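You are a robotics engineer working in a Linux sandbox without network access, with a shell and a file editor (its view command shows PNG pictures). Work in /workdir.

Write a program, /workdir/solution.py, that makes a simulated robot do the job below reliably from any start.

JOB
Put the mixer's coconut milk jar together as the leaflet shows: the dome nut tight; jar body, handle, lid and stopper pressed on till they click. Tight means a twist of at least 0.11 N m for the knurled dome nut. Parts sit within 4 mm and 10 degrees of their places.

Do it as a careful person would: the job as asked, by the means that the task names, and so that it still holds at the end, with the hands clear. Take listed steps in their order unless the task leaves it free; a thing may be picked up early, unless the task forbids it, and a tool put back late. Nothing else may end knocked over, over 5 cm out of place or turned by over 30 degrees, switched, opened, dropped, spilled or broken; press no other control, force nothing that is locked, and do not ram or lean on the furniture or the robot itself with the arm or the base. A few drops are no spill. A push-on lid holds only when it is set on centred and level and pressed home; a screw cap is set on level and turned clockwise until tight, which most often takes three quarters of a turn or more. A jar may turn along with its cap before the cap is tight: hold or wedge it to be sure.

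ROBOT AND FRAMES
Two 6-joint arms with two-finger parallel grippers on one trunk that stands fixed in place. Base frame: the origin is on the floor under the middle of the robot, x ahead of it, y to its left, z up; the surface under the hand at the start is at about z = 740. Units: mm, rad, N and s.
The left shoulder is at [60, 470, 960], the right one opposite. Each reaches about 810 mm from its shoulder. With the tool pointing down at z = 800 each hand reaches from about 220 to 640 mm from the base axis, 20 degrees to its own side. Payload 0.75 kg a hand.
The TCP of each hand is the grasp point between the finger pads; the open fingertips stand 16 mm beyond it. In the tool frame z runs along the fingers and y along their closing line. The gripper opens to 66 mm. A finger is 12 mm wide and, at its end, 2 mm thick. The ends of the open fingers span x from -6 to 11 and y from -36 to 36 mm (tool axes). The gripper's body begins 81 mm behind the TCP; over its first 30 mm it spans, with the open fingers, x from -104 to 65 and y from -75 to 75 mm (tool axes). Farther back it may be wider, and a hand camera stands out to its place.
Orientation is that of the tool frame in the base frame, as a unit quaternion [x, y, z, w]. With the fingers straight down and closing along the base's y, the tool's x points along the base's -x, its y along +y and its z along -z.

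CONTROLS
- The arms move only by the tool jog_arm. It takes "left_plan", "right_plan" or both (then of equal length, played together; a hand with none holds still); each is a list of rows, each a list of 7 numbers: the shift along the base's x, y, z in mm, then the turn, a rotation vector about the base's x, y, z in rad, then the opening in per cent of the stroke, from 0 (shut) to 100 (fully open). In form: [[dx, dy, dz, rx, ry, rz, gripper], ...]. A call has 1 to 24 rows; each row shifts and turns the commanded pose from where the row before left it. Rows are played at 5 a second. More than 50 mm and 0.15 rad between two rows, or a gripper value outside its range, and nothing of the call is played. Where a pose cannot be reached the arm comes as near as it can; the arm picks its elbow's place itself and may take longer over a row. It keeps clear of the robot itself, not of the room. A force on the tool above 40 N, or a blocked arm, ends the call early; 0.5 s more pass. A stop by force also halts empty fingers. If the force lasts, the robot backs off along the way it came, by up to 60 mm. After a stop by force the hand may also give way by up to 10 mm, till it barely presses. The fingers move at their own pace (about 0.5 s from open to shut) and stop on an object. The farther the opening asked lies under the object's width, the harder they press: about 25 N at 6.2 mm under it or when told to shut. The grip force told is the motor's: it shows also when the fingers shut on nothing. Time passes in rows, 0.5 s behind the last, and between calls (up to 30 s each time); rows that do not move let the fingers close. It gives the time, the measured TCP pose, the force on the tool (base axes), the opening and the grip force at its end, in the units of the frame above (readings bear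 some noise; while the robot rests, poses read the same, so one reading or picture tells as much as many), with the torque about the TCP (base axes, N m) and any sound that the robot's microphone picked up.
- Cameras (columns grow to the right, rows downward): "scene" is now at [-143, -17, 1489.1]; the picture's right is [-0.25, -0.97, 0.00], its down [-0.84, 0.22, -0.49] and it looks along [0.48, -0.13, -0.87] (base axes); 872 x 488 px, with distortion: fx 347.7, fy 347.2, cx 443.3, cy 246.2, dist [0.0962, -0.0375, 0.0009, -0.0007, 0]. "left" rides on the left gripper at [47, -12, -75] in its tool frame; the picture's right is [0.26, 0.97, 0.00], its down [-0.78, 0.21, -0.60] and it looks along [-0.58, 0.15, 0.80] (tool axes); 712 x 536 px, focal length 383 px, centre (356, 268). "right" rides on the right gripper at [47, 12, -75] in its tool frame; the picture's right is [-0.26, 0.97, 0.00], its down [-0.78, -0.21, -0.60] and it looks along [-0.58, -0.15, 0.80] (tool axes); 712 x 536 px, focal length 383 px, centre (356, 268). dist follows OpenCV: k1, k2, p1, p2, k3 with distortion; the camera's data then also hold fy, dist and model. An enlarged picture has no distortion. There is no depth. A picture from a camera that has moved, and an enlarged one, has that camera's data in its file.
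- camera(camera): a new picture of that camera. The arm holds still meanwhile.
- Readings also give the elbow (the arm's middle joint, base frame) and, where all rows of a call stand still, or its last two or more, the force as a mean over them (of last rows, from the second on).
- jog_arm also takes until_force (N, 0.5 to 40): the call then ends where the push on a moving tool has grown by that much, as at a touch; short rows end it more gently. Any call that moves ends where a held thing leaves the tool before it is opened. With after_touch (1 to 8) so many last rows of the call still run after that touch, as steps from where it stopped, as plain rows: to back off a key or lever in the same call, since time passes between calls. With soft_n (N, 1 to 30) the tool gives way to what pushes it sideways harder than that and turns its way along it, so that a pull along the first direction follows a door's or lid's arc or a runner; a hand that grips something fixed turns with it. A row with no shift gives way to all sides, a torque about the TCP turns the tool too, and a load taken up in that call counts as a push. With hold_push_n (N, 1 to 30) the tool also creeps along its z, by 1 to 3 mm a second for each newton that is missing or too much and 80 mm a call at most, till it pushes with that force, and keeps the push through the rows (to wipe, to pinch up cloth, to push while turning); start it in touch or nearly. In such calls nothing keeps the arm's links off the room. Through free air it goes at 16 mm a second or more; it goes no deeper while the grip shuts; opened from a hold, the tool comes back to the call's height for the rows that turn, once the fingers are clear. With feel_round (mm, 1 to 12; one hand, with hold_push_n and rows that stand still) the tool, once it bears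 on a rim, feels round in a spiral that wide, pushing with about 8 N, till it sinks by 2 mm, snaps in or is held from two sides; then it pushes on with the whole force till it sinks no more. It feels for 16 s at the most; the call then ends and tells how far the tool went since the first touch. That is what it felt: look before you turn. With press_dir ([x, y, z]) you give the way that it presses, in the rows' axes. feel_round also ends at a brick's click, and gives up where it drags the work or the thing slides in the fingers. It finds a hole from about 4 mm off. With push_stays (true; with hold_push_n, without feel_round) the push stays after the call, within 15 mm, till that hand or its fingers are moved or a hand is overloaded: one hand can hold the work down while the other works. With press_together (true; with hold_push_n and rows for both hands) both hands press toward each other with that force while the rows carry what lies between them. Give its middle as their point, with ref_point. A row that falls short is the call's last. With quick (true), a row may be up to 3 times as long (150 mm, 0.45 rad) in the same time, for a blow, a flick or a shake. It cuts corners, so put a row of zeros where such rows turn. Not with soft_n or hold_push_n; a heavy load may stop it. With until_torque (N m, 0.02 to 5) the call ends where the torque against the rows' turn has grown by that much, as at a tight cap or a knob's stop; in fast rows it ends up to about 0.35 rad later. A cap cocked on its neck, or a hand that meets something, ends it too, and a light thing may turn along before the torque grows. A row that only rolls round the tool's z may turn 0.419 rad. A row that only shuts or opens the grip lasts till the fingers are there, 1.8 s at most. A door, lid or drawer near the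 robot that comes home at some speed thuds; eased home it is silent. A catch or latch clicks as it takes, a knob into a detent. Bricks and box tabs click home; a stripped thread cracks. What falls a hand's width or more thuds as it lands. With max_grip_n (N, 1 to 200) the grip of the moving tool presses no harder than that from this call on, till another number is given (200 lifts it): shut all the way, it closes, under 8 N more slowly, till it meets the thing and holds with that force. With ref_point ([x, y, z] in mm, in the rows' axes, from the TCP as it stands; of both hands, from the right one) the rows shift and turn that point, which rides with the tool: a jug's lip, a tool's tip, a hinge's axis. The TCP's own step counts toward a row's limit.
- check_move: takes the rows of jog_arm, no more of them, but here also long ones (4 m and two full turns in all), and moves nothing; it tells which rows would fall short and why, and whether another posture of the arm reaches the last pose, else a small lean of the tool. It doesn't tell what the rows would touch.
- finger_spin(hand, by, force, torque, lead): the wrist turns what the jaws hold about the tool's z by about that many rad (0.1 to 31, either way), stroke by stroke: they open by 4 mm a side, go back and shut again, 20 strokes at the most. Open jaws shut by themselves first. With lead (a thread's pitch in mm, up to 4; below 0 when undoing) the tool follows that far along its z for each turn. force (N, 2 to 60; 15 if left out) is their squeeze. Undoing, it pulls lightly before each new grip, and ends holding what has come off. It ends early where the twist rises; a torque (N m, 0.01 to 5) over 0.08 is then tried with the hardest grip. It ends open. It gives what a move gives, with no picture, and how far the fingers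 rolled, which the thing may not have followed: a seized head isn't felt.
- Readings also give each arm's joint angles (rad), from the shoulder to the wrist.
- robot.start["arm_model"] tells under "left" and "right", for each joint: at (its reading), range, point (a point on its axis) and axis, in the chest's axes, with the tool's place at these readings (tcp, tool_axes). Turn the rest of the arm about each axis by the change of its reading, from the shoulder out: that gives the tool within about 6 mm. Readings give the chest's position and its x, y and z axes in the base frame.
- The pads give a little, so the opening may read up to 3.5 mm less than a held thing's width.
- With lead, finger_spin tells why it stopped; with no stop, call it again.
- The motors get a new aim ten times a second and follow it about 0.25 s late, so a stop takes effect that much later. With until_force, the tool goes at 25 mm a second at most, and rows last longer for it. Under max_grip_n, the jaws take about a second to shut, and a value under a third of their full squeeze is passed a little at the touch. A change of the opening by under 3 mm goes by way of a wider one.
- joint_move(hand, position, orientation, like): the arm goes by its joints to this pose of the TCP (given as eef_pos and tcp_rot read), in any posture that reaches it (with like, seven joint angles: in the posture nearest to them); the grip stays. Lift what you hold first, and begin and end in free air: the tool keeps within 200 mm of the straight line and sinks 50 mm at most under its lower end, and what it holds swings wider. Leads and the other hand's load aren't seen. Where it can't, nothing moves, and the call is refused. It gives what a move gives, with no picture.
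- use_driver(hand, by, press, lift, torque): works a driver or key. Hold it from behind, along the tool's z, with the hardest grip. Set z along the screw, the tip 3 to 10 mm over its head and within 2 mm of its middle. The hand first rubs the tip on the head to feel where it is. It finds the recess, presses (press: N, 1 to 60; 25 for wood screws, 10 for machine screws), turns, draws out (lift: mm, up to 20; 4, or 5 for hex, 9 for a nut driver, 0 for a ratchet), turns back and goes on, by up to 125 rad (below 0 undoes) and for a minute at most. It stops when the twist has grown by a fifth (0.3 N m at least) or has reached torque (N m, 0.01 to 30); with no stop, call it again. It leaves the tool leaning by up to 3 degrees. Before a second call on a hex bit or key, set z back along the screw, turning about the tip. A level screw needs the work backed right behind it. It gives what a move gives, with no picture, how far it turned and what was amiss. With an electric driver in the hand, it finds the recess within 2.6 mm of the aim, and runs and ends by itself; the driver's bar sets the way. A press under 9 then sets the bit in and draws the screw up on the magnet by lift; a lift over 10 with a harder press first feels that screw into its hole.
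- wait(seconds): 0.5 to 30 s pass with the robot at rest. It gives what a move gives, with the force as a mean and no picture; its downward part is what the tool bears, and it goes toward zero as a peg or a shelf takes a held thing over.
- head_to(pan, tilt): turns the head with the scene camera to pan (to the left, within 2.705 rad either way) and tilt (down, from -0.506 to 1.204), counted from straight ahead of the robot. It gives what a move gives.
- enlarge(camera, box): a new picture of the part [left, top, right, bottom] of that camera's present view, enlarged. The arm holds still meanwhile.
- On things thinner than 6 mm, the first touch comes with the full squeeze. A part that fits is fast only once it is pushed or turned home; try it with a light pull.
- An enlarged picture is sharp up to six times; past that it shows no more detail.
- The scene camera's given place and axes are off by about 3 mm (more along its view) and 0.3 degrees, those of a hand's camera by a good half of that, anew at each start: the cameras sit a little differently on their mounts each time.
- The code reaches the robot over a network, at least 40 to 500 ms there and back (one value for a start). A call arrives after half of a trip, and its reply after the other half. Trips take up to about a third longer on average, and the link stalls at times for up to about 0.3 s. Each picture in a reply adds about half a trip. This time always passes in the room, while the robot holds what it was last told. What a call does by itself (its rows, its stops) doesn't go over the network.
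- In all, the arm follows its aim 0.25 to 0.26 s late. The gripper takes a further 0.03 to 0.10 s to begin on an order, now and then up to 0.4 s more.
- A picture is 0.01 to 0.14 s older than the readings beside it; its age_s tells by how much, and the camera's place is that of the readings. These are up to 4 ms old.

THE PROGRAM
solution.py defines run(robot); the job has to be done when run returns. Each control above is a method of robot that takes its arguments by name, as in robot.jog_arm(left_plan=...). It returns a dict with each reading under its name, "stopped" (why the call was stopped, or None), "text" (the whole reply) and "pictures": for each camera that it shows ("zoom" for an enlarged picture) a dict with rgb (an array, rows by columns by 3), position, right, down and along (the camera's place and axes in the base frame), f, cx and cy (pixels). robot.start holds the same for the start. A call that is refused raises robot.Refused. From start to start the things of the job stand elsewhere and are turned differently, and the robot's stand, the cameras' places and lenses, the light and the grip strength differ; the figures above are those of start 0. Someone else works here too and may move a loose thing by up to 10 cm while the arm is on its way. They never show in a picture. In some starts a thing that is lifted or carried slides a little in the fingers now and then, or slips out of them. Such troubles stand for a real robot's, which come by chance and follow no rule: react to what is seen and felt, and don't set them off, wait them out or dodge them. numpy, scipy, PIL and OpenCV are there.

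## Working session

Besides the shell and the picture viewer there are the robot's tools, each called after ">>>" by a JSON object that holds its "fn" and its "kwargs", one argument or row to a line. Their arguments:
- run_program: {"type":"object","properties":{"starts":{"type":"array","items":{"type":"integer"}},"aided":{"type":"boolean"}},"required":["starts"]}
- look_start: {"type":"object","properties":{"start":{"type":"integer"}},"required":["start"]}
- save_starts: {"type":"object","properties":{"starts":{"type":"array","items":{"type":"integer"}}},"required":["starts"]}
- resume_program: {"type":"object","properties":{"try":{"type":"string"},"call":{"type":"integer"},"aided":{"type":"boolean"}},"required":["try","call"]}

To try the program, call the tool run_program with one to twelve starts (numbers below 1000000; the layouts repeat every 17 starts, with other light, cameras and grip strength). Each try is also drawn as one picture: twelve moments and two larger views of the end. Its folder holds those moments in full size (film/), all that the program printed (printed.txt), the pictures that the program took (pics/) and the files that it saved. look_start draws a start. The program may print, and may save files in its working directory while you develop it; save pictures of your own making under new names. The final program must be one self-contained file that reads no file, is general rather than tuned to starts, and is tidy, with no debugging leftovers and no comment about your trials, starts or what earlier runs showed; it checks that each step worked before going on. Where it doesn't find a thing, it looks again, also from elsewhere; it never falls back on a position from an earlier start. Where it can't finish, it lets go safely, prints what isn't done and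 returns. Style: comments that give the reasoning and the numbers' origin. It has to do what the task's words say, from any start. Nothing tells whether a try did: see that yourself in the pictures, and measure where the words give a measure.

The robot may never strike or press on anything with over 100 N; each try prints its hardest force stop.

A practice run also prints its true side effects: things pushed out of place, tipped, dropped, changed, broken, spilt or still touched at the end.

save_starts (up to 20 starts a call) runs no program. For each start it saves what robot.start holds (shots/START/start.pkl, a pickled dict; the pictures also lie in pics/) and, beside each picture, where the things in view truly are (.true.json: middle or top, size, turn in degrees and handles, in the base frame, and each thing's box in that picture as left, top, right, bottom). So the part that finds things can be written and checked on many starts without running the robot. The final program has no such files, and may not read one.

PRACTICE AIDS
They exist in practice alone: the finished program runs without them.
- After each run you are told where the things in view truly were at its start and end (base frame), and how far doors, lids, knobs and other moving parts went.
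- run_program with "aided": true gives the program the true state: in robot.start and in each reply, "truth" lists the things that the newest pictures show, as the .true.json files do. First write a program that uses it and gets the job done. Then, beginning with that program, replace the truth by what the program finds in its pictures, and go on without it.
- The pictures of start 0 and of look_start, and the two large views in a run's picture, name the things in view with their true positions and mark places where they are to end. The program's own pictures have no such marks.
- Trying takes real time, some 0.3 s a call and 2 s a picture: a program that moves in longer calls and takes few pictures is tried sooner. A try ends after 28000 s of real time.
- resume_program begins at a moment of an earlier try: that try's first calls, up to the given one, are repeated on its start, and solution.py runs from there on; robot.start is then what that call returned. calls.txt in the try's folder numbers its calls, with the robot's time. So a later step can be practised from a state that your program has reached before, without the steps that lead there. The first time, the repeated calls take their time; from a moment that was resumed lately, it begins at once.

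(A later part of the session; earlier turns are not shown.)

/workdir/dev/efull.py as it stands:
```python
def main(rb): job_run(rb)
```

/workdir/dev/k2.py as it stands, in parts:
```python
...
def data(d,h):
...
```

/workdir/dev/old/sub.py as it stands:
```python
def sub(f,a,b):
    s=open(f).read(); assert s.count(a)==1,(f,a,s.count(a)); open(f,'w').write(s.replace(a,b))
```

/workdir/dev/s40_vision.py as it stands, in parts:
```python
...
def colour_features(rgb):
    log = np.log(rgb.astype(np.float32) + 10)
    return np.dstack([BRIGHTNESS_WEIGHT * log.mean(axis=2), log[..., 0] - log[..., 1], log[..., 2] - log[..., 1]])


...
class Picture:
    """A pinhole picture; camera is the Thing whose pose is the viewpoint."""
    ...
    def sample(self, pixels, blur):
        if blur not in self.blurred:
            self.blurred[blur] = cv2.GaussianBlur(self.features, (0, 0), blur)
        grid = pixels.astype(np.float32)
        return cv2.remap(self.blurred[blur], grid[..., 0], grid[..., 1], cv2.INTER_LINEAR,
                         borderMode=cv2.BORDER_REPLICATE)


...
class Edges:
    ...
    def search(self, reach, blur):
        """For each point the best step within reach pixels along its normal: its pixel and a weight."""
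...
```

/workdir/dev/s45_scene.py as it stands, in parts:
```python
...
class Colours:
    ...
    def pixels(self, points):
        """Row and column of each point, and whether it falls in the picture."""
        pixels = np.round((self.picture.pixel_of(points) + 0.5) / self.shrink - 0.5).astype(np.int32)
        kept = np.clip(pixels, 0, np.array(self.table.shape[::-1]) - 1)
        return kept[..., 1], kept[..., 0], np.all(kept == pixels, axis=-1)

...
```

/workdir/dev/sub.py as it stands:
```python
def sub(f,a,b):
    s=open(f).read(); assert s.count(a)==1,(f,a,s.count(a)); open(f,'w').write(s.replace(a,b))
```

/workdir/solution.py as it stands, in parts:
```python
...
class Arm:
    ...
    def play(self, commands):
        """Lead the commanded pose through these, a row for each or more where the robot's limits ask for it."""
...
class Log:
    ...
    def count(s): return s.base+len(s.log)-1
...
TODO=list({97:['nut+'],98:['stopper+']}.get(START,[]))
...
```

```bash
cd /workdir/dev; cat s10_geom.py s45_scene.py; grep -n "mallopt\|lock\|flock" harness.py x2.py efull.py
```

```text
from contextlib import suppress
from copy import deepcopy

import cv2
import numpy as np
from scipy.linalg import block_diag
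from scipy.spatial import ConvexHull, cKDTree
from scipy.spatial.transform import Rotation


class Setback(Exception):
    """A step did not go as planned."""


# ---------------------------------------------------------------------------
# Poses are 4 x 4 matrices; lengths are in mm, angles in rad.
# ---------------------------------------------------------------------------
DEG = np.pi / 180
EX, EY, EZ = np.eye(3)
TABLE_Z = 740.0


def unit(v):
    v = np.asarray(v, float)
    return v / np.maximum(np.linalg.norm(v, axis=-1, keepdims=True), 1e-12)


def norm(v):
    return float(np.linalg.norm(v))


def rot(rotvec):
    return cv2.Rodrigues(np.asarray(rotvec, float).reshape(3, 1))[0]


def turns(axis, angles):
    """Rotation matrices about one unit axis, by any number of angles."""
    K, angles = np.cross(np.eye(3), axis), np.asarray(angles)[..., None, None]
    return np.eye(3) + np.sin(angles) * K + (1 - np.cos(angles)) * K @ K


def rotvec(R):
    return Rotation.from_matrix(R[:3, :3]).as_rotvec()


def pose(p=(0, 0, 0), R=None):
    T = np.eye(4)
    T[:3, 3] = p
    if R is not None:
        T[:3, :3] = R
    return T


def inv(T):
    return pose(-T[:3, :3].T @ T[:3, 3], T[:3, :3].T)


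def apply(T, points):
    return np.asarray(points, float) @ T[:3, :3].T + T[:3, 3]


def moved(T, step):
    """T shifted by step[:3] and turned about its own origin by step[3:] (outer axes)."""
    return pose(T[:3, 3] + step[:3], rot(step[3:]) @ T[:3, :3])


def shifted(T, shift):
    return pose(T[:3, 3] + shift, T[:3, :3])


def backed(tool, distance):
    return shifted(tool, -distance * tool[:3, 2])


def step_between(A, B):
    """The step for which moved(A, step) is B."""
    return np.r_[B[:3, 3] - A[:3, 3], rotvec(B[:3, :3] @ A[:3, :3].T)]


def turn_between(a, b):
    """The shortest rotation that takes direction a to direction b."""
    a, b = unit(a), unit(b)
    axis = np.cross(a, b)
    if norm(axis) < 1e-9:
        axis = np.cross(a, EX if abs(a[0]) < 0.9 else EY)
    return rot(unit(axis) * angle_between(a, b))


def angle_between(a, b):
    return float(np.arccos(np.clip(unit(a) @ unit(b), -1, 1)))


def yaw_of(T):
    return float(np.arctan2(T[1, 0], T[0, 0]))


def wrap(angle, period=2 * np.pi):
    return (angle + period / 2) % period - period / 2


def heading(angle):
    return np.array([np.cos(angle), np.sin(angle), 0.0])


def spread(mm, degrees):
    """A pose covariance from standard deviations; either may be one number or three."""
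    return np.diag(np.r_[np.ones(3) * mm, np.ones(3) * degrees * DEG] ** 2)


def lever(offset):
    """Turns a step of one point of a body into the step of the point at offset from it."""
    A = np.eye(6)
    A[:3, 3:] = np.cross(np.eye(3), offset).T
    return A


# ---------------------------------------------------------------------------
# The scene: what lies where. A thing is searched for in two stages: its
# surface is laid over the picture's colours at many poses, and the best few of
# those are fitted to the edges, which decide.
# ---------------------------------------------------------------------------
class Colours:
    """For each material and pixel of a picture: how much the pixel speaks for (+1) or against (-1) it."""

    def __init__(self, picture, wide=None):
        """wide is the whole view of the same camera, where picture is a close-up."""
        self.picture, self.shrink = picture, max(1, round(picture.f / 700))
        features = cv2.resize(picture.features, None, fx=1 / self.shrink, fy=1 / self.shrink, interpolation=cv2.INTER_AREA)
        # The table's green sets the white balance; nothing else is short of both red and blue.
        samples = cv2.GaussianBlur((wide or picture).features, (0, 0), 1.5)[::3, ::3].reshape(-1, 3)
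        samples = samples[(samples[:, 1] < -0.07) & (samples[:, 2] < 0.02) & (samples[:, 1] + samples[:, 2] < -0.22)]
        features = cv2.GaussianBlur(features, (0, 0), 0.8) - (np.median(samples, axis=0) if len(samples) > 100 else [1.9, -0.2, -0.13])
        self.like = np.array([np.exp(-0.5 * np.sum(((features - c) / s) ** 2, axis=2), dtype=np.float32)
                              for c, s in zip(COLOURS, COLOUR_SPREADS)])
        green = cv2.morphologyEx((self.like[GREEN] > 0.3).astype(np.uint8), cv2.MORPH_OPEN, np.ones((7, 7)))
        self.table = np.full_like(green, wide is not None)
        if green.any():
            cv2.fillConvexPoly(self.table, cv2.convexHull(cv2.findNonZero(green)), 1)
        self.board, self.explained = np.zeros_like(green), np.zeros_like(green)

    def pixels(self, points):
        """Row and column of each point, and whether it falls in the picture."""
        pixels = np.round((self.picture.pixel_of(points) + 0.5) / self.shrink - 0.5).astype(np.int32)
        kept = np.clip(pixels, 0, np.array(self.table.shape[::-1]) - 1)
        return kept[..., 1], kept[..., 0], np.all(kept == pixels, axis=-1)

    def explain(self, thing):
        """A thing has been found: its pixels are no evidence for another."""
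        for solid in thing.solids:
            points = apply(thing.world(), solid.surface(4 if solid.radius < 100 else 8)[0])
            points = points[apply(inv(self.picture.camera.pose), points)[:, 2] > 30]
            pixels = (self.picture.pixel_of(points) / self.shrink).astype(np.int32)
            if thing.name in ("gasket", "foot"):
                # Something may lie inside these.
                cv2.polylines(self.explained, list(pixels[:, None].repeat(2, axis=1)), False, 1, 3)
            elif len(pixels):
                cv2.fillConvexPoly(self.board if solid.material == WOOD else self.explained, cv2.convexHull(pixels), 1)

    def weigh(self):
        ground = np.where(self.board > 0, self.like[WOOD], self.like[GREEN])
        gains = (self.like - ground - 0.03) / (self.like + ground + 0.03)
        # Steel may mirror the ground, and other things lie on the boards.
        gains[STEEL] = np.maximum(gains[STEEL], np.where(ground < 0.05, 0.3, -0.15) - self.like[[BLUE, RED]].sum(axis=0))
        gains[WOOD] = np.maximum(gains[WOOD], 0.3 - 3 * ground).clip(-1)
        self.gains = np.where((self.explained > 0) | (self.table == 0), -0.05, gains).astype(np.float32)
        self.clutter = (self.like[[GREEN, WOOD]].max(axis=0) < 0.05) & (self.explained == 0)


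# Large and plain things come first: what they explain cannot mislead the search for the others.
SEARCH_ORDER = ("leaflet", "large board", "small board", "foot", "lid", "gasket", "sleeve", "body", "handle", *PEGS, "stopper", "nut")
# The front and the top of the robot's own deck, as check_move tells them, and 25 mm for the error of the arms' readings.
DECK_X, DECK_Z = 168.0 + 25, 862.0 + 25


class Scene:
    def __init__(self):
        self.parts = {name: Part(name) for name in SHAPES}
        self.boards = [self.parts["large board"], self.parts["small board"]]
        # The x of the table's near edge, and the y of its right and left ends. A wall may stand just beyond the right one.
        self.edge, self.ends = None, (-np.inf, np.inf)

    def __getitem__(self, name):
        return self.parts[name]

    def known(self):
        return [part for part in self.parts.values() if all(carrier.pose is not None for carrier in part.carriers())]

    def group(self, part):
        """A part and those that have been put on it."""
        return [part] + [other for other in self.parts.values() if other.rides_with is part]

    def ground(self, points, margin=0.0):
        """The height of the table, of the deck or of a board (grown by margin) under each point."""
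        level = np.where(points[..., 0] < DECK_X, DECK_Z, TABLE_Z)
        for board in self.boards:
            if board.pose is not None:
                local = np.abs(apply(inv(board.pose), points)[..., :2])
                level[np.all(local < board.points[:, :2].max(axis=0) + margin, axis=-1)] = TABLE_Z + BOARD_TOP
        return level

    def rest(self, part, eye):
        """One view tells a thing's distance poorly: slide it along the line of sight till it touches the ground."""
        sight = unit(part.centre() - eye)
        slides = np.arange(-40, 40, 0.25)
        cloud = part.cloud()
        low = cloud[cloud[:, 2] < cloud[:, 2].min() + BOARD_TOP + 1]
        slid = low[::len(low) // 300 + 1] + slides[:, None, None] * sight
        gap = (slid[..., 2] - self.ground(slid, -2)).min(axis=1)
        part.pose = shifted(part.pose, sight * slides[np.argmax(gap < 0.1) if gap.min() < 0.1 else -1])

    def proposals(self, part, colours, up):
        """The poses, best first, at which a thing resting this way up covers pixels of its own colours."""
        picture, eye, gains = colours.picture, colours.picture.camera.pose[:3, 3], colours.gains
        group = self.group(part)
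        frames = [np.eye(4)] + [rider.pose for rider in group[1:]]
        points = np.vstack([apply(T, p.points) for T, p in zip(frames, group)])
        normals = np.vstack([p.normals @ T[:3, :3].T for T, p in zip(frames, group)])
        materials = np.concatenate([p.materials for p in group])
        areas = np.linalg.norm(normals, axis=1)
        picks = np.random.default_rng(0).choice(len(points), 360, p=areas / areas.sum())
        stride = float(np.clip(part.radius / 9, 3, 16))
        # No hand gets at a part beyond x = 740, and the leaflet's prop there can pass for one.
        xs = np.arange(180, 900 if part.name in FURNITURE else 740, stride)
        spots = np.stack(np.meshgrid(xs, np.arange(-840, 560, stride), TABLE_Z), axis=-1).reshape(-1, 3)
        spots[:, 2] = TABLE_Z if part.name in FURNITURE else self.ground(spots)
        # Only spots near some pixels of the thing's main colour are worth trying.
        signs = cv2.morphologyEx((gains[np.bincount(materials, areas).argmax()] > 0.4).astype(np.uint8), cv2.MORPH_OPEN, np.ones((3, 3)))
        off_sign = np.minimum(cv2.distanceTransform(1 - signs, cv2.DIST_L2, 3), 1e4) * colours.shrink / picture.f
        R = turn_between(up, EZ)
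        spots[:, 2] += R[2] @ part.middle - (points @ R[2]).min()
        rows, columns, inside = colours.pixels(spots)
        spots = spots[(inside | (part.name == "leaflet")) & (
            off_sign[rows, columns] * np.linalg.norm(spots - eye, axis=1) < part.radius * (0.9 if part.name == "gasket" else 0.4))]
        period, found = max(p.period for p in group) if abs(up[2]) == 1 else 2 * np.pi, []
        # A thing must also end where it should: there is ground all round it, or in front of the leaflet.
        sideways, circle = unit(np.cross(spots - eye, EZ)), turns(EZ, np.arange(24) * 15 * DEG)[:, :, 0]
        halo = 1.2 * part.radius * (circle[:, :1] * sideways[:, None] + circle[:, 1:2] * unit(np.cross(spots - eye, sideways))[:, None])
        apron = np.array([(x, y, 0) for x in np.linspace(-200, 200, 12) for y in (-12, -30)]) - part.middle
        yaws = np.arange(0, max(period, 1e-3) * (len(spots) > 0), (6 if part.name in FURNITURE else 15) * DEG)
        # The leaflet leans away from its reader.
        for yaw in yaws[np.sin(yaws) < 0] if part.name == "leaflet" else yaws:
            R = rot(EZ * yaw) @ turn_between(up, EZ)
            facing = unit(eye - spots) @ (unit(normals[picks]) @ R.T).T
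            seen = np.flatnonzero(facing.max(axis=0) > 0.1)
            weights = np.maximum(facing[:, seen[:160]], 0) * len(seen) / len(seen[:160]) / len(picks)
            rows, columns, inside = colours.pixels(spots[:, None] + (points[picks[seen[:160]]] - part.middle) @ R.T)
            merits = np.sum(weights * inside * gains[materials[picks[seen[:160]]], rows, columns], axis=1)
            if part not in self.boards:
                rows, columns, _ = colours.pixels(spots[:, None] + (apron @ R.T if part.name == "leaflet" else halo))
                merits *= (1 - 0.9 * colours.clutter[rows, columns].mean(axis=1)) ** 2
            for _ in range(4):
                best = merits.argmax()
                found.append((merits[best], pose(spots[best] - R @ part.middle, R)))
                merits[np.linalg.norm(spots - spots[best], axis=1) < 0.5 * part.radius] = -1
        chosen = []
        for merit, T in sorted(found, key=lambda pair: -pair[0]):
            if merit > 0 and len(chosen) < 6 and not any(self._alike(part, T, other) for _, other in chosen):
                chosen.append((merit, T))
        return chosen

    @staticmethod
    def _alike(part, A, B):
        turn = norm(step_between(A, B)[3:]) if part.period else angle_between(A[:3, 2], B[:3, 2])
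        return norm(apply(A, part.middle) - apply(B, part.middle)) < 0.5 * part.radius and turn < 35 * DEG

    @staticmethod
    def turned(part, candidates, Rs):
        """The candidates, each turned about the part's middle in all these ways."""
        return [(merit, pose(apply(T, part.middle)) @ pose(R=R @ T[:3, :3]) @ pose(-part.middle)) for merit, T in candidates for R in Rs]

    def refine(self, part, picture, others, within, resting=True):
        """Fit a thing that is within so many mm of its pose; tells the share of its edges that agree."""
        eye, group = picture.camera.pose[:3, 3], self.group(part)
        scale, reach = picture.f / norm(part.centre() - eye), min(within / 1.5, 14)
        level = part.name in FURNITURE or not resting
        shift, _ = best_shift(picture, group, others, within * scale)
        part.pose = shifted(part.pose, picture.point_at(picture.pixel_of(part.centre()) + shift, part.centre()[2]) - part.centre())
        for widths in ((0.7 * reach, 0.5 * reach), (0.4 * reach, 0.25 * reach, 2 / scale)):
            sight = unit(part.centre() - eye)
            prior = spread((reach, reach, 0.01 if level else reach), (0.01, 0.01, 10) if level else (7, 7, 20))
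            if not level:
                prior[:3, :3] -= (reach ** 2 - 2.0 ** 2) * np.outer(sight, sight)
            shares, _ = fit([picture], group, others, {part: (part.pose, prior)}, np.maximum(np.array(widths) * scale, 2.5))
            if not level:
                self.rest(part, eye)
        return overall(shares)

    def find_turn(self, part, pictures, hands, proof=-np.inf):
        """Lugs and socket are small beside the round rest: try all turns, judged by their edges alone.

        Tells whether it turned the part, which it does only for a merit of more than proof edge points.
        """
        start, results = part.pose, []
        marked = [member for member in self.group(part) if member.period]
        marks, rounds = ([Thing(member.name, [solid for solid in member.solids if isinstance(solid, kind)], np.eye(4), member)
                          for member in marked] for kind in (Hull, Lathe))
        hiding = rounds + list(hands) + [other for other in self.known() if other not in marked]
        period = max(member.period for member in marked)
        for yaw in np.arange(0, period, 3 * DEG):
            part.pose = start @ pose(R=rot(EZ * yaw))
            shares = agreement([Edges(picture, marks, hiding, 4.0) for picture in pictures], marks, 2.0)
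            merit = sum((share - 0.4) * count for share, count in shares.values())
            # The present turn gets a lead of three edge points.
            results.append((merit if yaw else max(merit + 3, proof), -abs(wrap(yaw, period)), yaw))
        part.pose = start @ pose(R=rot(EZ * wrap(max(results)[2], period)))
        return max(results)[2] != 0

    def search(self, part, colours, second=None, hands=()):
        """Find a thing anywhere in a picture; a second one from elsewhere helps to judge. Its pose is None if it is not there."""
        colours.weigh()
        picture, believed, part.pose = colours.picture, part.pose, None
        others, (upright, *lying) = self.known() + list(hands), [self.proposals(part, colours, up) for up in part.ups]
        candidates = upright + [candidate for found in lying for candidate in found[:3]]
        top = max([merit for merit, _ in candidates], default=1)
        candidates = upright[:1] + [(merit, T) for merit, T in candidates[len(upright[:1]):] if merit > 0.4 * top]
        # The colours hardly tell which way round a board lies, or a steel part on its side.
        if part in self.boards:
            candidates += self.turned(part, upright[:2], [rot(EZ * np.pi)])
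        if part.name == "leaflet":
            candidates += self.turned(part, upright[:1], turns(EZ, np.array([-12, -6, 6, 12]) * DEG))
        if part.name in ("sleeve", "body") or part.name == "nut" and second is not None:
            candidates += self.turned(part, lying[0][:1], turns(EZ, np.arange(1, 8 if part.name == "sleeve" else 16) * 22.5 * DEG))
        # With its foot half on a board, a tall thing leans by up to 15 degrees.
        if part.name in ("sleeve", "body"):
            standing = upright[:1] + ([] if believed is None else [(top, pose(believed[:3, 3], rot(EZ * yaw_of(believed))))])
            candidates += self.turned(part, standing, [rot(heading(way * DEG) * 12 * DEG) for way in range(0, 360, 72)])
        candidates += [(top, believed)] * (believed is not None)
        # From close by there is time to try every turn on every side, should none of those fit well.
        sides = [found[0] for up, found in zip(part.ups[1:], lying) if found and up[2] > -1 and second is not None]
        spares = self.turned(part, sides, turns(EZ, np.arange(1, 12) * 30 * DEG))
        camera, results = (second or picture).camera, []
        eye = camera.pose
        for number, (merit, part.pose) in enumerate(candidates + spares):
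            if number == len(candidates) and any(result[1] > part.least_share + 0.25 for result in results):
                break
            if part.pose is not believed or second is None:
                # The body's wall mirrors the ground, which leads its colour proposals astray.
                share = self.refine(part, picture, others, max(part.radius * (0.5 if part.name == "body" else 0.25), 6))
            if second is not None:
                # The two cameras may disagree by some millimetres on where they are.
                priors = {part: (part.pose, spread(5, 7)), second.camera: (eye, spread(2, 0.01))}
                share = overall(fit([picture, second], self.group(part), others, priors, (30, 20, 14, 9, 6, 4, 3))[0])
            if second is not None or not part.is_refuted():
                # From afar, some parts look much the same upside down; upright is likelier.
                hunch = 0.3 * merit / top + 0.15 * (part.pose[2, 2] > 0.8)
                # On level ground a thing is not likely to lie more than 6 degrees off any of its rests.
                slant = np.abs(np.arccos(np.clip(part.pose[2, 2], -1, 1)) - np.arccos(np.array(part.ups)[:, 2])).min() / DEG
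                doubt = np.clip(0.01 * (slant - 6), 0, 0.06) * (np.ptp(self.ground(part.cloud(), 3)) == 0)
                results.append((share - doubt + hunch * (1 if second is None else 0.1), share, part.pose, camera.pose))
            camera.pose = eye
        _, share, T, eye = max(results, key=lambda result: result[0], default=(0, 0, None, None))
        part.pose = None
        # From close by, even the nut shows over a quarter of its edges.
        if share > max(part.least_share, 0.26 * (second is not None)):
            part.pose, camera.pose = T, eye
            self.settle(part, picture.camera.pose[:3, 3], 7 if second is None else 2.5)
            if part.name in ("foot", "body"):
                self.find_turn(part, [picture] + [second] * (second is not None), hands)

    def settle(self, part, eye, doubt=7.0):
        """Set how sure a pose is: to doubt degrees, and as many mm in depth. A thing that lies nearly flat on level ground lies quite flat."""
        part.spread, sight = spread(3, doubt), unit(part.centre() - eye)
        part.spread[:3, :3] += doubt ** 2 * np.outer(sight, sight)
        up = max(part.ups, key=lambda direction: part.pose[2, :3] @ direction)
        cloud = part.cloud()
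        low = cloud[cloud[:, 2] < cloud[:, 2].min() + 9]
        ground = np.r_[self.ground(low, 6), self.ground(low, -6)]
        if part.name in FURNITURE:
            part.spread = spread((3, 3, 0.1), (0.05, 0.05, 2))
        elif np.abs(up).max() == 1 and part.pose[2, :3] @ up > np.cos(6 * DEG) and np.ptp(ground) == 0 and low[:, 2].min() < ground[0] + 12:
            R = turn_between(part.pose[:3, :3] @ up, EZ) @ part.pose[:3, :3]
            part.pose = pose(part.centre() - R @ part.middle, R)
            part.pose[2, 3] += (TABLE_Z + PEG_SHOULDER if self.is_pegged(part) else ground[0]) - part.cloud()[:, 2].min()
            part.spread = spread((3, 3, 0.2), (0.2, 0.2, 6))
        else:
            # Near a board's edge only this is sure: it does not lie under the ground.
            part.pose = shifted(part.pose, EZ * np.clip(np.max(self.ground(cloud, -6) - cloud[:, 2]), 0, 4))

    def is_pegged(self, part):
        board = self["small board"]
        return (part.name in PEGS and part.pose is not None and board.pose is not None and part.pose[2, 2] > 0.95
                and np.all(np.abs(apply(inv(board.pose), part.pose[:3, 3]) - [*PEGS[part.name], PEG_SHOULDER]) < (7, 7, 10)))

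    def on_peg(self, part, picture):
        """Is one of the small parts on its peg? Its pose is set accordingly."""
        board = self["small board"]
        if board.pose is not None:
            part.pose = board.pose @ pose([*PEGS[part.name], PEG_SHOULDER])
            part.spread = spread((2, 2, 0.2), (0.5, 0.5, 6))
            if not part.is_refuted() and self.refine(part, picture, self.known(), 3.0, resting=False) > part.least_share:
                return True
        part.pose = None
        return False

    def survey(self, picture):
        """Check all loose things against a picture of the table, and search for those that are not where they were."""
        colours, line = Colours(picture), np.array([(x, 0, TABLE_Z) for x in range(230, 400, 2)])
        # The table's front face is green, too, and makes it seem 12 mm nearer.
        self.edge = line[colours.table[colours.pixels(line)[:2]].argmax(), 0] + 12
        line = np.array([(480, y, TABLE_Z) for y in range(-900, 600, 4)])
        rows, columns, inside = colours.pixels(line)
        along = line[inside & (colours.table[rows, columns] > 0), 1]
        self.ends = along.min(initial=-400), along.max(initial=200)
        loose = [self[name] for name in SEARCH_ORDER if self[name].rides_with is None]
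        for part in loose:
            if part.pose is not None:
                if self.refine(part, picture, self.known(), 10.0, resting=False) > part.least_share + 0.1:
                    for member in self.group(part):
                        colours.explain(member)
                else:
                    part.pose = None
        for part in (part for part in loose if part.pose is None):
            if part.name not in PEGS or not self.on_peg(part, picture):
                self.search(part, colours)
            for member in self.group(part) if part.pose is not None else []:
                colours.explain(member)


harness.py:8:        s.r=robot; s.start=robot.start; s.Refused=robot.Refused; s.log=[('start',{},s.strip(robot.start))]; s.base=base; s.last=robot.start; s.clock=0
harness.py:13:            r=getattr(s.r,n)(**k); s.log.append((n,k,s.strip(r))); s.last=r; s.clock=r.get('clock',s.clock)
x2.py:62:    CUR[0]=step; lg('=====',step.name,'#%d'%RB.count(),'t%.0f'%RB.clock)
x2.py:77:        import resource; lg('END t%.0f calls %d cpu %.0f mem %d catches %s'%(RB.clock,RB.count(),time.process_time(),resource.getrusage(0).ru_maxrss/1024,H.link.catches))
x2.py:104:_libc=ctypes.CDLL('libc.so.6'); _libc.mallopt(-3,1<<20); _libc.mallopt(-1,4<<20)
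x2.py:108:    with open('/tmp/survey%d.lock'%(os.getpid()%3),'w') as f:
x2.py:109:        fcntl.flock(f,fcntl.LOCK_EX); o(H)
```

```bash
cd /workdir/dev; sed -n 1,110p s40_vision.py
```

```text
# ---------------------------------------------------------------------------
# Vision: the models' edges are projected into a picture, matched with the
# colour steps found there, and the poses are solved for by least squares.
# ---------------------------------------------------------------------------
# Pictures are held as (weighted log brightness, log red/green, log blue/green):
# a colour step then looks the same in any light, and shadows count for little.
BRIGHTNESS_WEIGHT = 0.4
# One row for each material: its colour less the table's, and how far that varies.
COLOURS, COLOUR_SPREADS = np.array([
    [[0, 0, 0], [0.45, 0.05, 0.05]], [[0, 0.385, -0.225], [0.45, 0.05, 0.06]],
    [[-0.4, -0.12, 0.68], [0.6, 0.14, 0.25]], [[-0.5, 1.0, -0.11], [0.6, 0.25, 0.2]],
    [[0.35, 0.16, 0.12], [0.3, 0.06, 0.1]], [[-0.95, 0.22, 0.11], [0.3, 0.1, 0.1]],
    [[-0.6, 0.5, -0.7], [0.5, 0.12, 0.22]], [[-0.65, 0.52, -0.27], [0.35, 0.1, 0.12]],
    [[-0.2, 0.24, 0.0], [0.5, 0.14, 0.16]], [[-1.0, 0.18, 0.12], [0.4, 0.1, 0.1]],
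]).swapaxes(0, 1) * [BRIGHTNESS_WEIGHT, 1, 1]


def colour_features(rgb):
    log = np.log(rgb.astype(np.float32) + 10)
    return np.dstack([BRIGHTNESS_WEIGHT * log.mean(axis=2), log[..., 0] - log[..., 1], log[..., 2] - log[..., 1]])


class Thing:
    """Something with a pose: in the base frame, or in the frame of the camera it rides with."""

    def __init__(self, name, solids, at=None, rides_with=None):
        self.name, self.solids, self.pose, self.rides_with = name, solids, at, rides_with

    def world(self):
        if self.pose is None:
            raise Setback("the %s is out of sight" % self.name)
        return self.pose if self.rides_with is None else self.rides_with.world() @ self.pose

    def carriers(self):
        """The thing itself, what it rides with, and so on."""
        return [self] + ([] if self.rides_with is None else self.rides_with.carriers())

    def ride_with(self, carrier):
        self.pose = self.world() if carrier is None else inv(carrier.world()) @ self.world()
        self.rides_with = carrier


class Picture:
    """A pinhole picture; camera is the Thing whose pose is the viewpoint."""

    def __init__(self, data, camera):
        self.camera, self.rgb = camera, data["rgb"]
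        self.f, self.centre = data["f"], np.array([data["cx"], data["cy"]]) - 0.5
        self.size = np.array(self.rgb.shape[1::-1])
        self.features = colour_features(self.rgb)
        self.blurred = {}

    def project(self, in_camera):
        return self.f * in_camera[..., :2] / np.maximum(in_camera[..., 2:], 1) + self.centre

    def pixel_of(self, points):
        return self.project(apply(inv(self.camera.pose), points))

    def point_at(self, pixel, z):
        """Where the ray through a pixel meets the level z."""
        ray = self.camera.pose[:3, :3] @ np.r_[(np.asarray(pixel) - self.centre) / self.f, 1]
        return self.camera.pose[:3, 3] + ray * (z - self.camera.pose[2, 3]) / ray[2]

    def sample(self, pixels, blur):
        if blur not in self.blurred:
            self.blurred[blur] = cv2.GaussianBlur(self.features, (0, 0), blur)
        grid = pixels.astype(np.float32)
        return cv2.remap(self.blurred[blur], grid[..., 0], grid[..., 1], cv2.INTER_LINEAR,
                         borderMode=cv2.BORDER_REPLICATE)


def camera_pose(data):
    U, _, Vt = np.linalg.svd(np.c_[data["right"], data["down"], data["along"]])
    return pose(data["position"], U @ Vt)


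class Edges:
    """The edge points of some things that one picture should show, given all that may hide them."""

    def __init__(self, picture, things, scene, spacing=7.0):
        self.picture, self.things = picture, things
        to_camera = inv(picture.camera.pose)
        solids = [(thing, solid, T) for thing in dict.fromkeys(list(things) + list(scene))
                  for T in [to_camera @ thing.world()] for solid in thing.solids if self._in_view(solid, T)]
        parts = [(np.zeros((0, 3)),) * 4 + (np.zeros(0, int),) * 2]
        for index, (thing, solid, T) in enumerate(solids):
            if thing in things:
                step = spacing * max(norm(apply(T, solid.centre)), 60) / picture.f
                points, tangents, outward = solid.edges(inv(T)[:3, 3], step)
                outward = np.full_like(points, np.nan) if outward is None else outward @ T[:3, :3].T
                parts.append((points, apply(T, points), tangents @ T[:3, :3].T, outward,
                              np.full(len(points), index), np.full(len(points), things.index(thing))))
        local, X, tangent, outward, index, owner = (np.concatenate(column) for column in zip(*parts))
        pixels = picture.project(X)
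        keep = (X[:, 2] > 20) & np.all((pixels > 4) & (pixels < picture.size - 5), axis=1)
        local, X, tangent, outward, index, owner = (a[keep] for a in (local, X, tangent, outward, index, owner))
        across = unit(np.cross(tangent, X))
        visible, materials = self._sides(solids, X, across, outward, index)
        self.local, self.owner, self.materials = local[visible], owner[visible], materials[visible]
        self.round = np.array([isinstance(solid, Lathe) and not solid.at.any() for _, solid, _ in solids], bool)[index[visible]]
        self.normal = unit(picture.project(X + 0.01 * across) - picture.project(X))[visible]
        # Steel mirrors its surroundings, and a crease has one material on both
        # sides: there any step will do. Elsewhere it must be the right step.
        self.crease = self.materials[:, 0] == self.materials[:, 1]
        vivid = np.isin(self.materials, (BLUE, RED, FINGER)).any(axis=1)
        self.any_step = self.crease | ((self.materials == STEEL).any(axis=1) & ~vivid)
        self.expected = unit(COLOURS[self.materials[:, 1]] - COLOURS[self.materials[:, 0]])
        self.weight = np.where(self.crease, 0.25, np.where(self.any_step, 0.6, 1.0))

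    def _in_view(self, solid, T):
```

```bash
cd /workdir/dev; grep -n "sample(\|blur" s*.py | grep -v sfit | cut -c1-220; grep -n "\.rgb\|\.features" s[0-9][0-9]_*.py | cut -c1-150
```

```text
s40_vision.py:51:        self.blurred = {}
s40_vision.py:64:    def sample(self, pixels, blur):
s40_vision.py:65:        if blur not in self.blurred:
s40_vision.py:66:            self.blurred[blur] = cv2.GaussianBlur(self.features, (0, 0), blur)
s40_vision.py:68:        return cv2.remap(self.blurred[blur], grid[..., 0], grid[..., 1], cv2.INTER_LINEAR,
s40_vision.py:146:    def strength(self, pixels, blur):
s40_vision.py:148:        gap = 1.2 * blur * self.normal[:, None]
s40_vision.py:149:        step = self.picture.sample(pixels + gap, blur) - self.picture.sample(pixels - gap, blur)
s40_vision.py:154:    def search(self, reach, blur):
s40_vision.py:157:        stride = max(0.5, blur / 2)
s40_vision.py:159:        strength = self.strength(pixels[:, None] + offsets[None, :, None] * self.normal[:, None], blur)
s40_vision.py:47:        self.camera, self.rgb = camera, data["rgb"]
s40_vision.py:49:        self.size = np.array(self.rgb.shape[1::-1])
s40_vision.py:50:        self.features = colour_features(self.rgb)
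s40_vision.py:66:            self.blurred[blur] = cv2.GaussianBlur(self.features, (0, 0), blur)
s45_scene.py:12:        features = cv2.resize(picture.features, None, fx=1 / self.shrink, fy=1 / self.shrink, interpolation=cv2.INTER_AREA)
s45_scene.py:14:        samples = cv2.GaussianBlur((wide or picture).features, (0, 0), 1.5)[::3, ::3].reshape(-1, 3)
```

```bash
cd /workdir/dev; grep -n "\.search(\|strength(" s40_vision.py | cut -c1-200; cat > /tmp/e.py <<'EOF'
from sub import sub
sub('s40_vision.py','''        if blur not in self.blurred:
            self.blurred[blur] = cv2.GaussianBlur(self.features, (0, 0), blur)
        grid = pixels.astype(np.float32)
        return cv2.remap(self.blurred[blur], grid[..., 0], grid[..., 1], cv2.INTER_LINEAR,
                         borderMode=cv2.BORDER_REPLICATE)
''','''        # Blurred copies are kept in fixed point, at half the size.
        if blur not in self.blurred:
            self.blurred[blur] = cv2.multiply(cv2.GaussianBlur(self.features, (0, 0), blur), (4096,) * 4, dtype=cv2.CV_16S)
        grid = pixels.astype(np.float32)
        return cv2.remap(self.blurred[blur], grid[..., 0], grid[..., 1], cv2.INTER_LINEAR,
                         borderMode=cv2.BORDER_REPLICATE) / np.float32(4096)
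''')
sub('s40_vision.py','''        self.camera, self.rgb = camera, data["rgb"]
''','''        self.camera, self.size = camera, np.array(data["rgb"].shape[1::-1])
''')
sub('s40_vision.py','''        self.size = np.array(self.rgb.shape[1::-1])
        self.features = colour_features(self.rgb)
        self.blurred = {}
''','''        self.features, self.blurred = colour_features(data["rgb"]), {}
''')
sub('s40_vision.py','kept in fixed point, at half the size.','kept in fixed point, which takes half the memory.')
EOF
PYTHONPATH=. python3 /tmp/e.py; grep -n "\.rgb" harness.py x2.py efull.py | cut -c1-200; OMP_NUM_THREADS=1 python3 /tmp/mem.py 056_start99
```

```text
146:    def strength(self, pixels, blur):
159:        strength = self.strength(pixels[:, None] + offsets[None, :, None] * self.normal[:, None], blur)
186:        matches = [e.search(reach, float(np.clip(np.round(reach / 5), 1, 4))) for e in edge_sets]
237:        target, found = edges.search(within + 0.5, 1.0)
260:        strength = edges.strength(pixels[:, None] + shifts, float(np.clip(np.round(stride * 0.7), 1, 6)))
import (100, 106)
replay (116, 116)
job (112, 125)
mosaic  (112, 125) (197, 197)
__init__  (197, 197) (198, 198)
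proposals leaflet (239, 239) (240, 240)
refine leaflet (240, 240) (264, 264)
proposals sleeve (318, 325) (330, 329)
proposals nut (318, 329) (331, 331)
survey (114, 331) 16.644979707Traceback (most recent call last):
  File "/tmp/mem.py", line 18, in <module>
    H.site_foot(); H.fit_part(STEPS[0]); print(rss(),time.process_time())
                   ~~~~~~~~~~^^^^^^^^^^
  File "<string>", line 2460, in fit_part
  File "<string>", line 2436, in put_on
  File "<string>", line 2108, in fetch
  File "<string>", line 1996, in take
  File "<string>", line 2022, in check_hold
  File "<string>", line 1869, in expect
Setback: the bush is not where it was
```

```bash
cd /workdir/dev; cat > fin.sh <<'EOF'
#!/bin/bash
cd /workdir/dev; cat s[0-9][0-9]_*.py > ../solution.py; python3 -m py_compile ../solution.py
python3 - <<'PY'
import ast,re,collections
src=open('/workdir/solution.py').read(); t=ast.parse(src)
loads=collections.Counter()
stores={}
for n in ast.walk(t):
    if isinstance(n,ast.Name):
        if isinstance(n.ctx,ast.Load): loads[n.id]+=1
        else: stores.setdefault(n.id,n.lineno)
    elif isinstance(n,ast.Attribute):
        if isinstance(n.ctx,ast.Load): loads[n.attr]+=1
        else: stores.setdefault(n.attr,n.lineno)
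    elif isinstance(n,(ast.FunctionDef,ast.ClassDef)): stores.setdefault(n.name,n.lineno)
    elif isinstance(n,ast.alias): stores.setdefault(n.asname or n.name,0)
print('unused',[(k,v) for k,v in stores.items() if not loads[k]])
import builtins
args={a.arg for n in ast.walk(t) if isinstance(n,ast.arguments) for a in n.args+n.kwonlyargs+[x for x in (n.vararg,n.kwarg) if x]}
print('undefined',{n.id for n in ast.walk(t) if isinstance(n,ast.Name) and n.id not in stores and n.id not in args and not hasattr(builtins,n.id)})
for f in ast.walk(t):
    if isinstance(f,ast.FunctionDef):
        used={n.id for n in ast.walk(f) if isinstance(n,ast.Name) and isinstance(n.ctx,ast.Load)}
        u=[a.arg for a in f.args.args if a.arg not in used]+[n.id for n in ast.walk(f) if isinstance(n,ast.Name) and isinstance(n.ctx,ast.Store) and n.id not in used and n.id!='_']
        if u: print(f.name,f.lineno,u)
print('lines',src.count('\n'),'longest',max(map(len,src.split('\n'))))
for i,l in enumerate(src.split('\n'),1):
    if re.search(r'(#|""").*\b(trial|tries|runs|start \d|debug|TODO|earlier run|showed)\b',l): print(i,l)
PY
EOF
chmod +x fin.sh; ./fin.sh; cat > /tmp/eq.py <<'EOF'
exec(open('/workdir/solution.py').read())
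rgb=cv2.imread('/workdir/start0/pics/000_scene.png')[:,:,::-1].copy()
p=Picture(dict(rgb=rgb,f=300,cx=1,cy=1),None); g=np.random.default_rng(0).uniform(0,480,(300,20,2))
a=p.sample(g,2.0); b=cv2.remap(cv2.GaussianBlur(p.features,(0,0),2.0),g[...,0].astype('f4'),g[...,1].astype('f4'),cv2.INTER_LINEAR,borderMode=cv2.BORDER_REPLICATE)
print(a.dtype,np.abs(a-b).max())
for n in (0,):
    try: print(cv2.remap(p.features,g[:0,:,0].astype('f4'),g[:0,:,1].astype('f4'),cv2.INTER_LINEAR))
    except Exception as e: print('old raises')
EOF
python3 /tmp/eq.py; sed -n 110,266p s40_vision.py; head -5 ../solution.py
```

```text
unused [('run', 2527), ('__getitem__', 804), ('_', 434)]
undefined {'setback', 'refusal'}
lines 2540 longest 145
float32 0.00023186207
old raises
        c = apply(T, solid.centre)
        low, high = -self.picture.centre / self.picture.f, (self.picture.size - self.picture.centre) / self.picture.f
        return (np.all(c[:2] - low * c[2] > -solid.radius * np.hypot(1, low))
                and np.all(high * c[2] - c[:2] > -solid.radius * np.hypot(1, high)))

    @staticmethod
    def _sides(solids, X, across, outward, index):
        """Cast a ray just either side of each point: is it in sight, and between which materials?"""
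        count, distance = len(X), np.tile(np.linalg.norm(X, axis=1), 2)
        offset = np.vstack([-across, across])
        rays = unit(np.vstack([X, X]) + 0.35 * offset)
        own, convex = np.tile(index, 2), np.tile(~np.isnan(outward[:, 0]), 2)
        inside = convex & (np.sum(offset * np.nan_to_num(np.vstack([outward, outward])), axis=1) <= 0)
        nearest, met = np.where(inside, distance, np.inf), np.where(inside, own, -1)
        for k, (_, solid, T) in enumerate(solids):
            c = apply(T, solid.centre)
            near = np.flatnonzero((c @ c - (rays @ c) ** 2 < solid.radius ** 2) & ~(convex & (own == k)))
            if len(near):
                t = solid.hit(inv(T)[:3, 3], rays[near] @ T[:3, :3])
                closer = t < nearest[near]
                nearest[near[closer]], met[near[closer]] = t[closer], k
        ahead = (distance - nearest).reshape(2, count)
        mine = (met == own).reshape(2, count)
        visible = (np.all((ahead < 1.5) | (mine & (ahead < 12)), axis=0) & np.any(ahead < 1.5, axis=0)
                   & np.any(mine & (ahead > -12), axis=0))
        material = np.array([solid.material for _, solid, _ in solids] + [GREEN])
        return visible, material[met].reshape(2, count).T

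    def in_camera(self):
        X = np.zeros_like(self.local)
        to_camera = inv(self.picture.camera.pose)
        for k, thing in enumerate(self.things):
            X[self.owner == k] = apply(to_camera @ thing.world(), self.local[self.owner == k])
        return X

    def strength(self, pixels, blur):
        """How well the colour step at pixels (one row for each edge point) fits that edge."""
        gap = 1.2 * blur * self.normal[:, None]
        step = self.picture.sample(pixels + gap, blur) - self.picture.sample(pixels - gap, blur)
        size = np.linalg.norm(step, axis=2)
        agreeing = np.maximum(np.einsum("nmk,nk->nm", step, self.expected), 0)
        return np.where(self.any_step[:, None], 0.7 * size, agreeing)

    def search(self, reach, blur):
        """For each point the best step within reach pixels along its normal: its pixel and a weight."""
        pixels = self.picture.project(self.in_camera())
        stride = max(0.5, blur / 2)
        offsets = np.arange(-np.ceil(reach / stride) - 1, np.ceil(reach / stride) + 2) * stride
        strength = self.strength(pixels[:, None] + offsets[None, :, None] * self.normal[:, None], blur)
        middle = strength[:, 1:-1]
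        peak = (middle >= strength[:, :-2]) & (middle > strength[:, 2:])
        merit = peak * np.sqrt(middle) * np.exp(-0.5 * (offsets[1:-1] / (0.8 * reach)) ** 2)
        rows, best = np.arange(len(pixels)), merit.argmax(axis=1) + 1
        a, b, c = (strength[rows, best + k] for k in (-1, 0, 1))
        offset = offsets[best] + stride * np.clip(0.5 * (a - c) / np.minimum(a - 2 * b + c, -1e-9), -1, 1)
        # Steps under 0.03 are grain; from 0.12 on they are plain edges.
        found = np.clip((b - 0.03) / 0.09, 0, 1) * (merit.max(axis=1) > 0)
        return pixels + offset[:, None] * self.normal, found


def fit(pictures, things, scene, priors, reaches=(12, 7, 4, 2.5)):
    """Adjust the poses named in priors till the things' edges match the pictures.

    priors maps a Thing (a camera, too) to (its expected pose, the covariance of
    a step from there). reaches are the search widths in pixels, round by round.
    Returns the share of each thing's edge points that found their edge and
    their number, and the covariance left in each adjusted pose.
    """
    free = list(priors)
    slot = {thing: slice(6 * k, 6 * k + 6) for k, thing in enumerate(free)}
    stiffness = {thing: np.linalg.inv(priors[thing][1]) for thing in free}
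    H = np.eye(6 * len(free))
    for number, reach in enumerate(reaches):
        if number == 0 or reaches[number - 1] > 5:
            edge_sets = [e for e in (Edges(p, things, scene) for p in pictures) if len(e.local)]
        matches = [e.search(reach, float(np.clip(np.round(reach / 5), 1, 4))) for e in edge_sets]
        for scale in (reach / 2, reach / 3, reach / 4):
            H, g = np.zeros_like(H), np.zeros(len(H))
            for thing in free:
                H[slot[thing], slot[thing]] = stiffness[thing]
                g[slot[thing]] = stiffness[thing] @ step_between(thing.pose, priors[thing][0])
            for edges, (target, found) in zip(edge_sets, matches):
                J, miss = _edge_equations(edges, target, slot, len(H))
                # Neighbouring points err alike, so each counts as if 3 px uncertain.
                weight = edges.weight * found / (1 + (miss / scale) ** 2) ** 2 / max(3.0, reach / 2) ** 2
                H += J.T @ (J * weight[:, None])
                g += J.T @ (weight * miss)
            step = np.linalg.solve(H, g)
            for thing in free:
                thing.pose = moved(thing.pose, step[slot[thing]])
    covariance = np.linalg.inv(H)
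    return agreement(edge_sets, things), {thing: covariance[slot[thing], slot[thing]] for thing in free}


def _edge_equations(edges, target, slot, size):
    """Each point's miss along its normal, and how the free poses' steps would move it."""
    picture, camera = edges.picture, edges.picture.camera
    X = edges.in_camera()
    miss = np.sum((target - picture.project(X)) * edges.normal, axis=1)
    slope = picture.f / X[:, 2:] * np.c_[edges.normal, -np.sum(edges.normal * X[:, :2], axis=1) / X[:, 2]]
    slope, X = slope @ camera.pose[:3, :3].T, apply(camera.pose, X)
    J = np.zeros((len(X), size))

    def add(rows, thing, sign):
        if thing in slot:
            axes = np.eye(3) if thing.rides_with is None else thing.rides_with.world()[:3, :3]
            turning = np.cross(X[rows] - thing.world()[:3, 3], slope[rows])
            J[rows, slot[thing]] += sign * np.c_[slope[rows] @ axes, turning @ axes]

    for k, thing in enumerate(edges.things):
        rows, T = edges.owner == k, thing.world()
        # A round solid's edges tell nothing about its turn.
        around = unit(np.cross(T[:3, 2], X[rows] - T[:3, 3])) * edges.round[rows, None]
        slope[rows] -= around * np.sum(around * slope[rows], axis=1, keepdims=True)
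        for carrier in thing.carriers():
            add(rows, carrier, 1)
        add(rows, camera, -1)
    return J, miss


def agreement(edge_sets, things, slack=0.0):
    """For each thing: the weighted share of its edge points within 2.5 pixels, or slack mm, of a fitting edge, and their count."""
    good, total = np.zeros(len(things)), np.zeros(len(things))
    for edges in (e for e in edge_sets if len(e.local)):
        X = edges.in_camera()
        within = max(2.5, slack * edges.picture.f / np.median(X[:, 2]))
        target, found = edges.search(within + 0.5, 1.0)
        miss = np.linalg.norm(target - edges.picture.project(X), axis=1)
        good += np.bincount(edges.owner, edges.weight * found * (miss < within), len(things))
        total += np.bincount(edges.owner, edges.weight, len(things))
    return {thing: (good[k] / max(total[k], 1e-9), total[k]) for k, thing in enumerate(things)}


def overall(shares):
    """One share for several things; very few edge points prove little."""
    good, count = np.sum([(share * count, count) for share, count in shares.values()], axis=0)
    return good / (count + 3)


def best_shift(picture, things, scene, reach):
    """The shift in the picture, up to reach pixels, that lays the things' edges best on it, and its merit."""
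    edges = Edges(picture, things, scene, spacing=10.0)
    if len(edges.local) < 8:
        return np.zeros(2), 0.0
    pixels, shift = picture.project(edges.in_camera()), np.zeros(2)
    stride = max(reach / 14, 2.0)
    for count, stride in ((int(reach / stride), stride), (3, stride / 3)):
        line = np.arange(-count, count + 1) * stride
        shifts = shift + np.stack(np.meshgrid(line, line), axis=-1).reshape(-1, 2)
        strength = edges.strength(pixels[:, None] + shifts, float(np.clip(np.round(stride * 0.7), 1, 6)))
        merit = edges.weight @ (strength / (strength + 0.12)) / edges.weight.sum()
        shift = shifts[merit.argmax()]
    return shift, float(merit.max())


from contextlib import suppress
from copy import deepcopy

import cv2
import numpy as np
```

```bash
cd /workdir/dev; cat > /tmp/e.py <<'EOF'
from sub import sub
sub('s10_geom.py','''from contextlib import suppress
''','''"""Put the mixer's coconut milk jar together.

The leaflet's order is: on the foot go the bush, the four-armed beater, the
spacer, the two-armed beater and the dome nut; then the gasket, the sleeve and
the jar body; last the handle, the lid and its stopper.

The arms' readings are off by millimetres and degrees, but the parts have only
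about a millimetre of play. So every part has a solid model, and before each
fine move the hand, the part in it and the jar are fitted to the edges in the
same pictures. A planner picks hand and grip, and sets a part down or hands it
over where no one grip will do. Each part is then checked: by sight in its seat,
the nut by its twist and the catches by their click. Whatever goes amiss raises
a Setback, after which the table is looked over anew and the step is tried again.
"""
from contextlib import suppress
''')
EOF
PYTHONPATH=. python3 /tmp/e.py; ./fin.sh; mkdir -p old/v1; cp ../solution.py old/v1/
```

```text
unused [('run', 2541), ('__getitem__', 818), ('_', 448)]
undefined {'setback', 'refusal'}
lines 2554 longest 145
```

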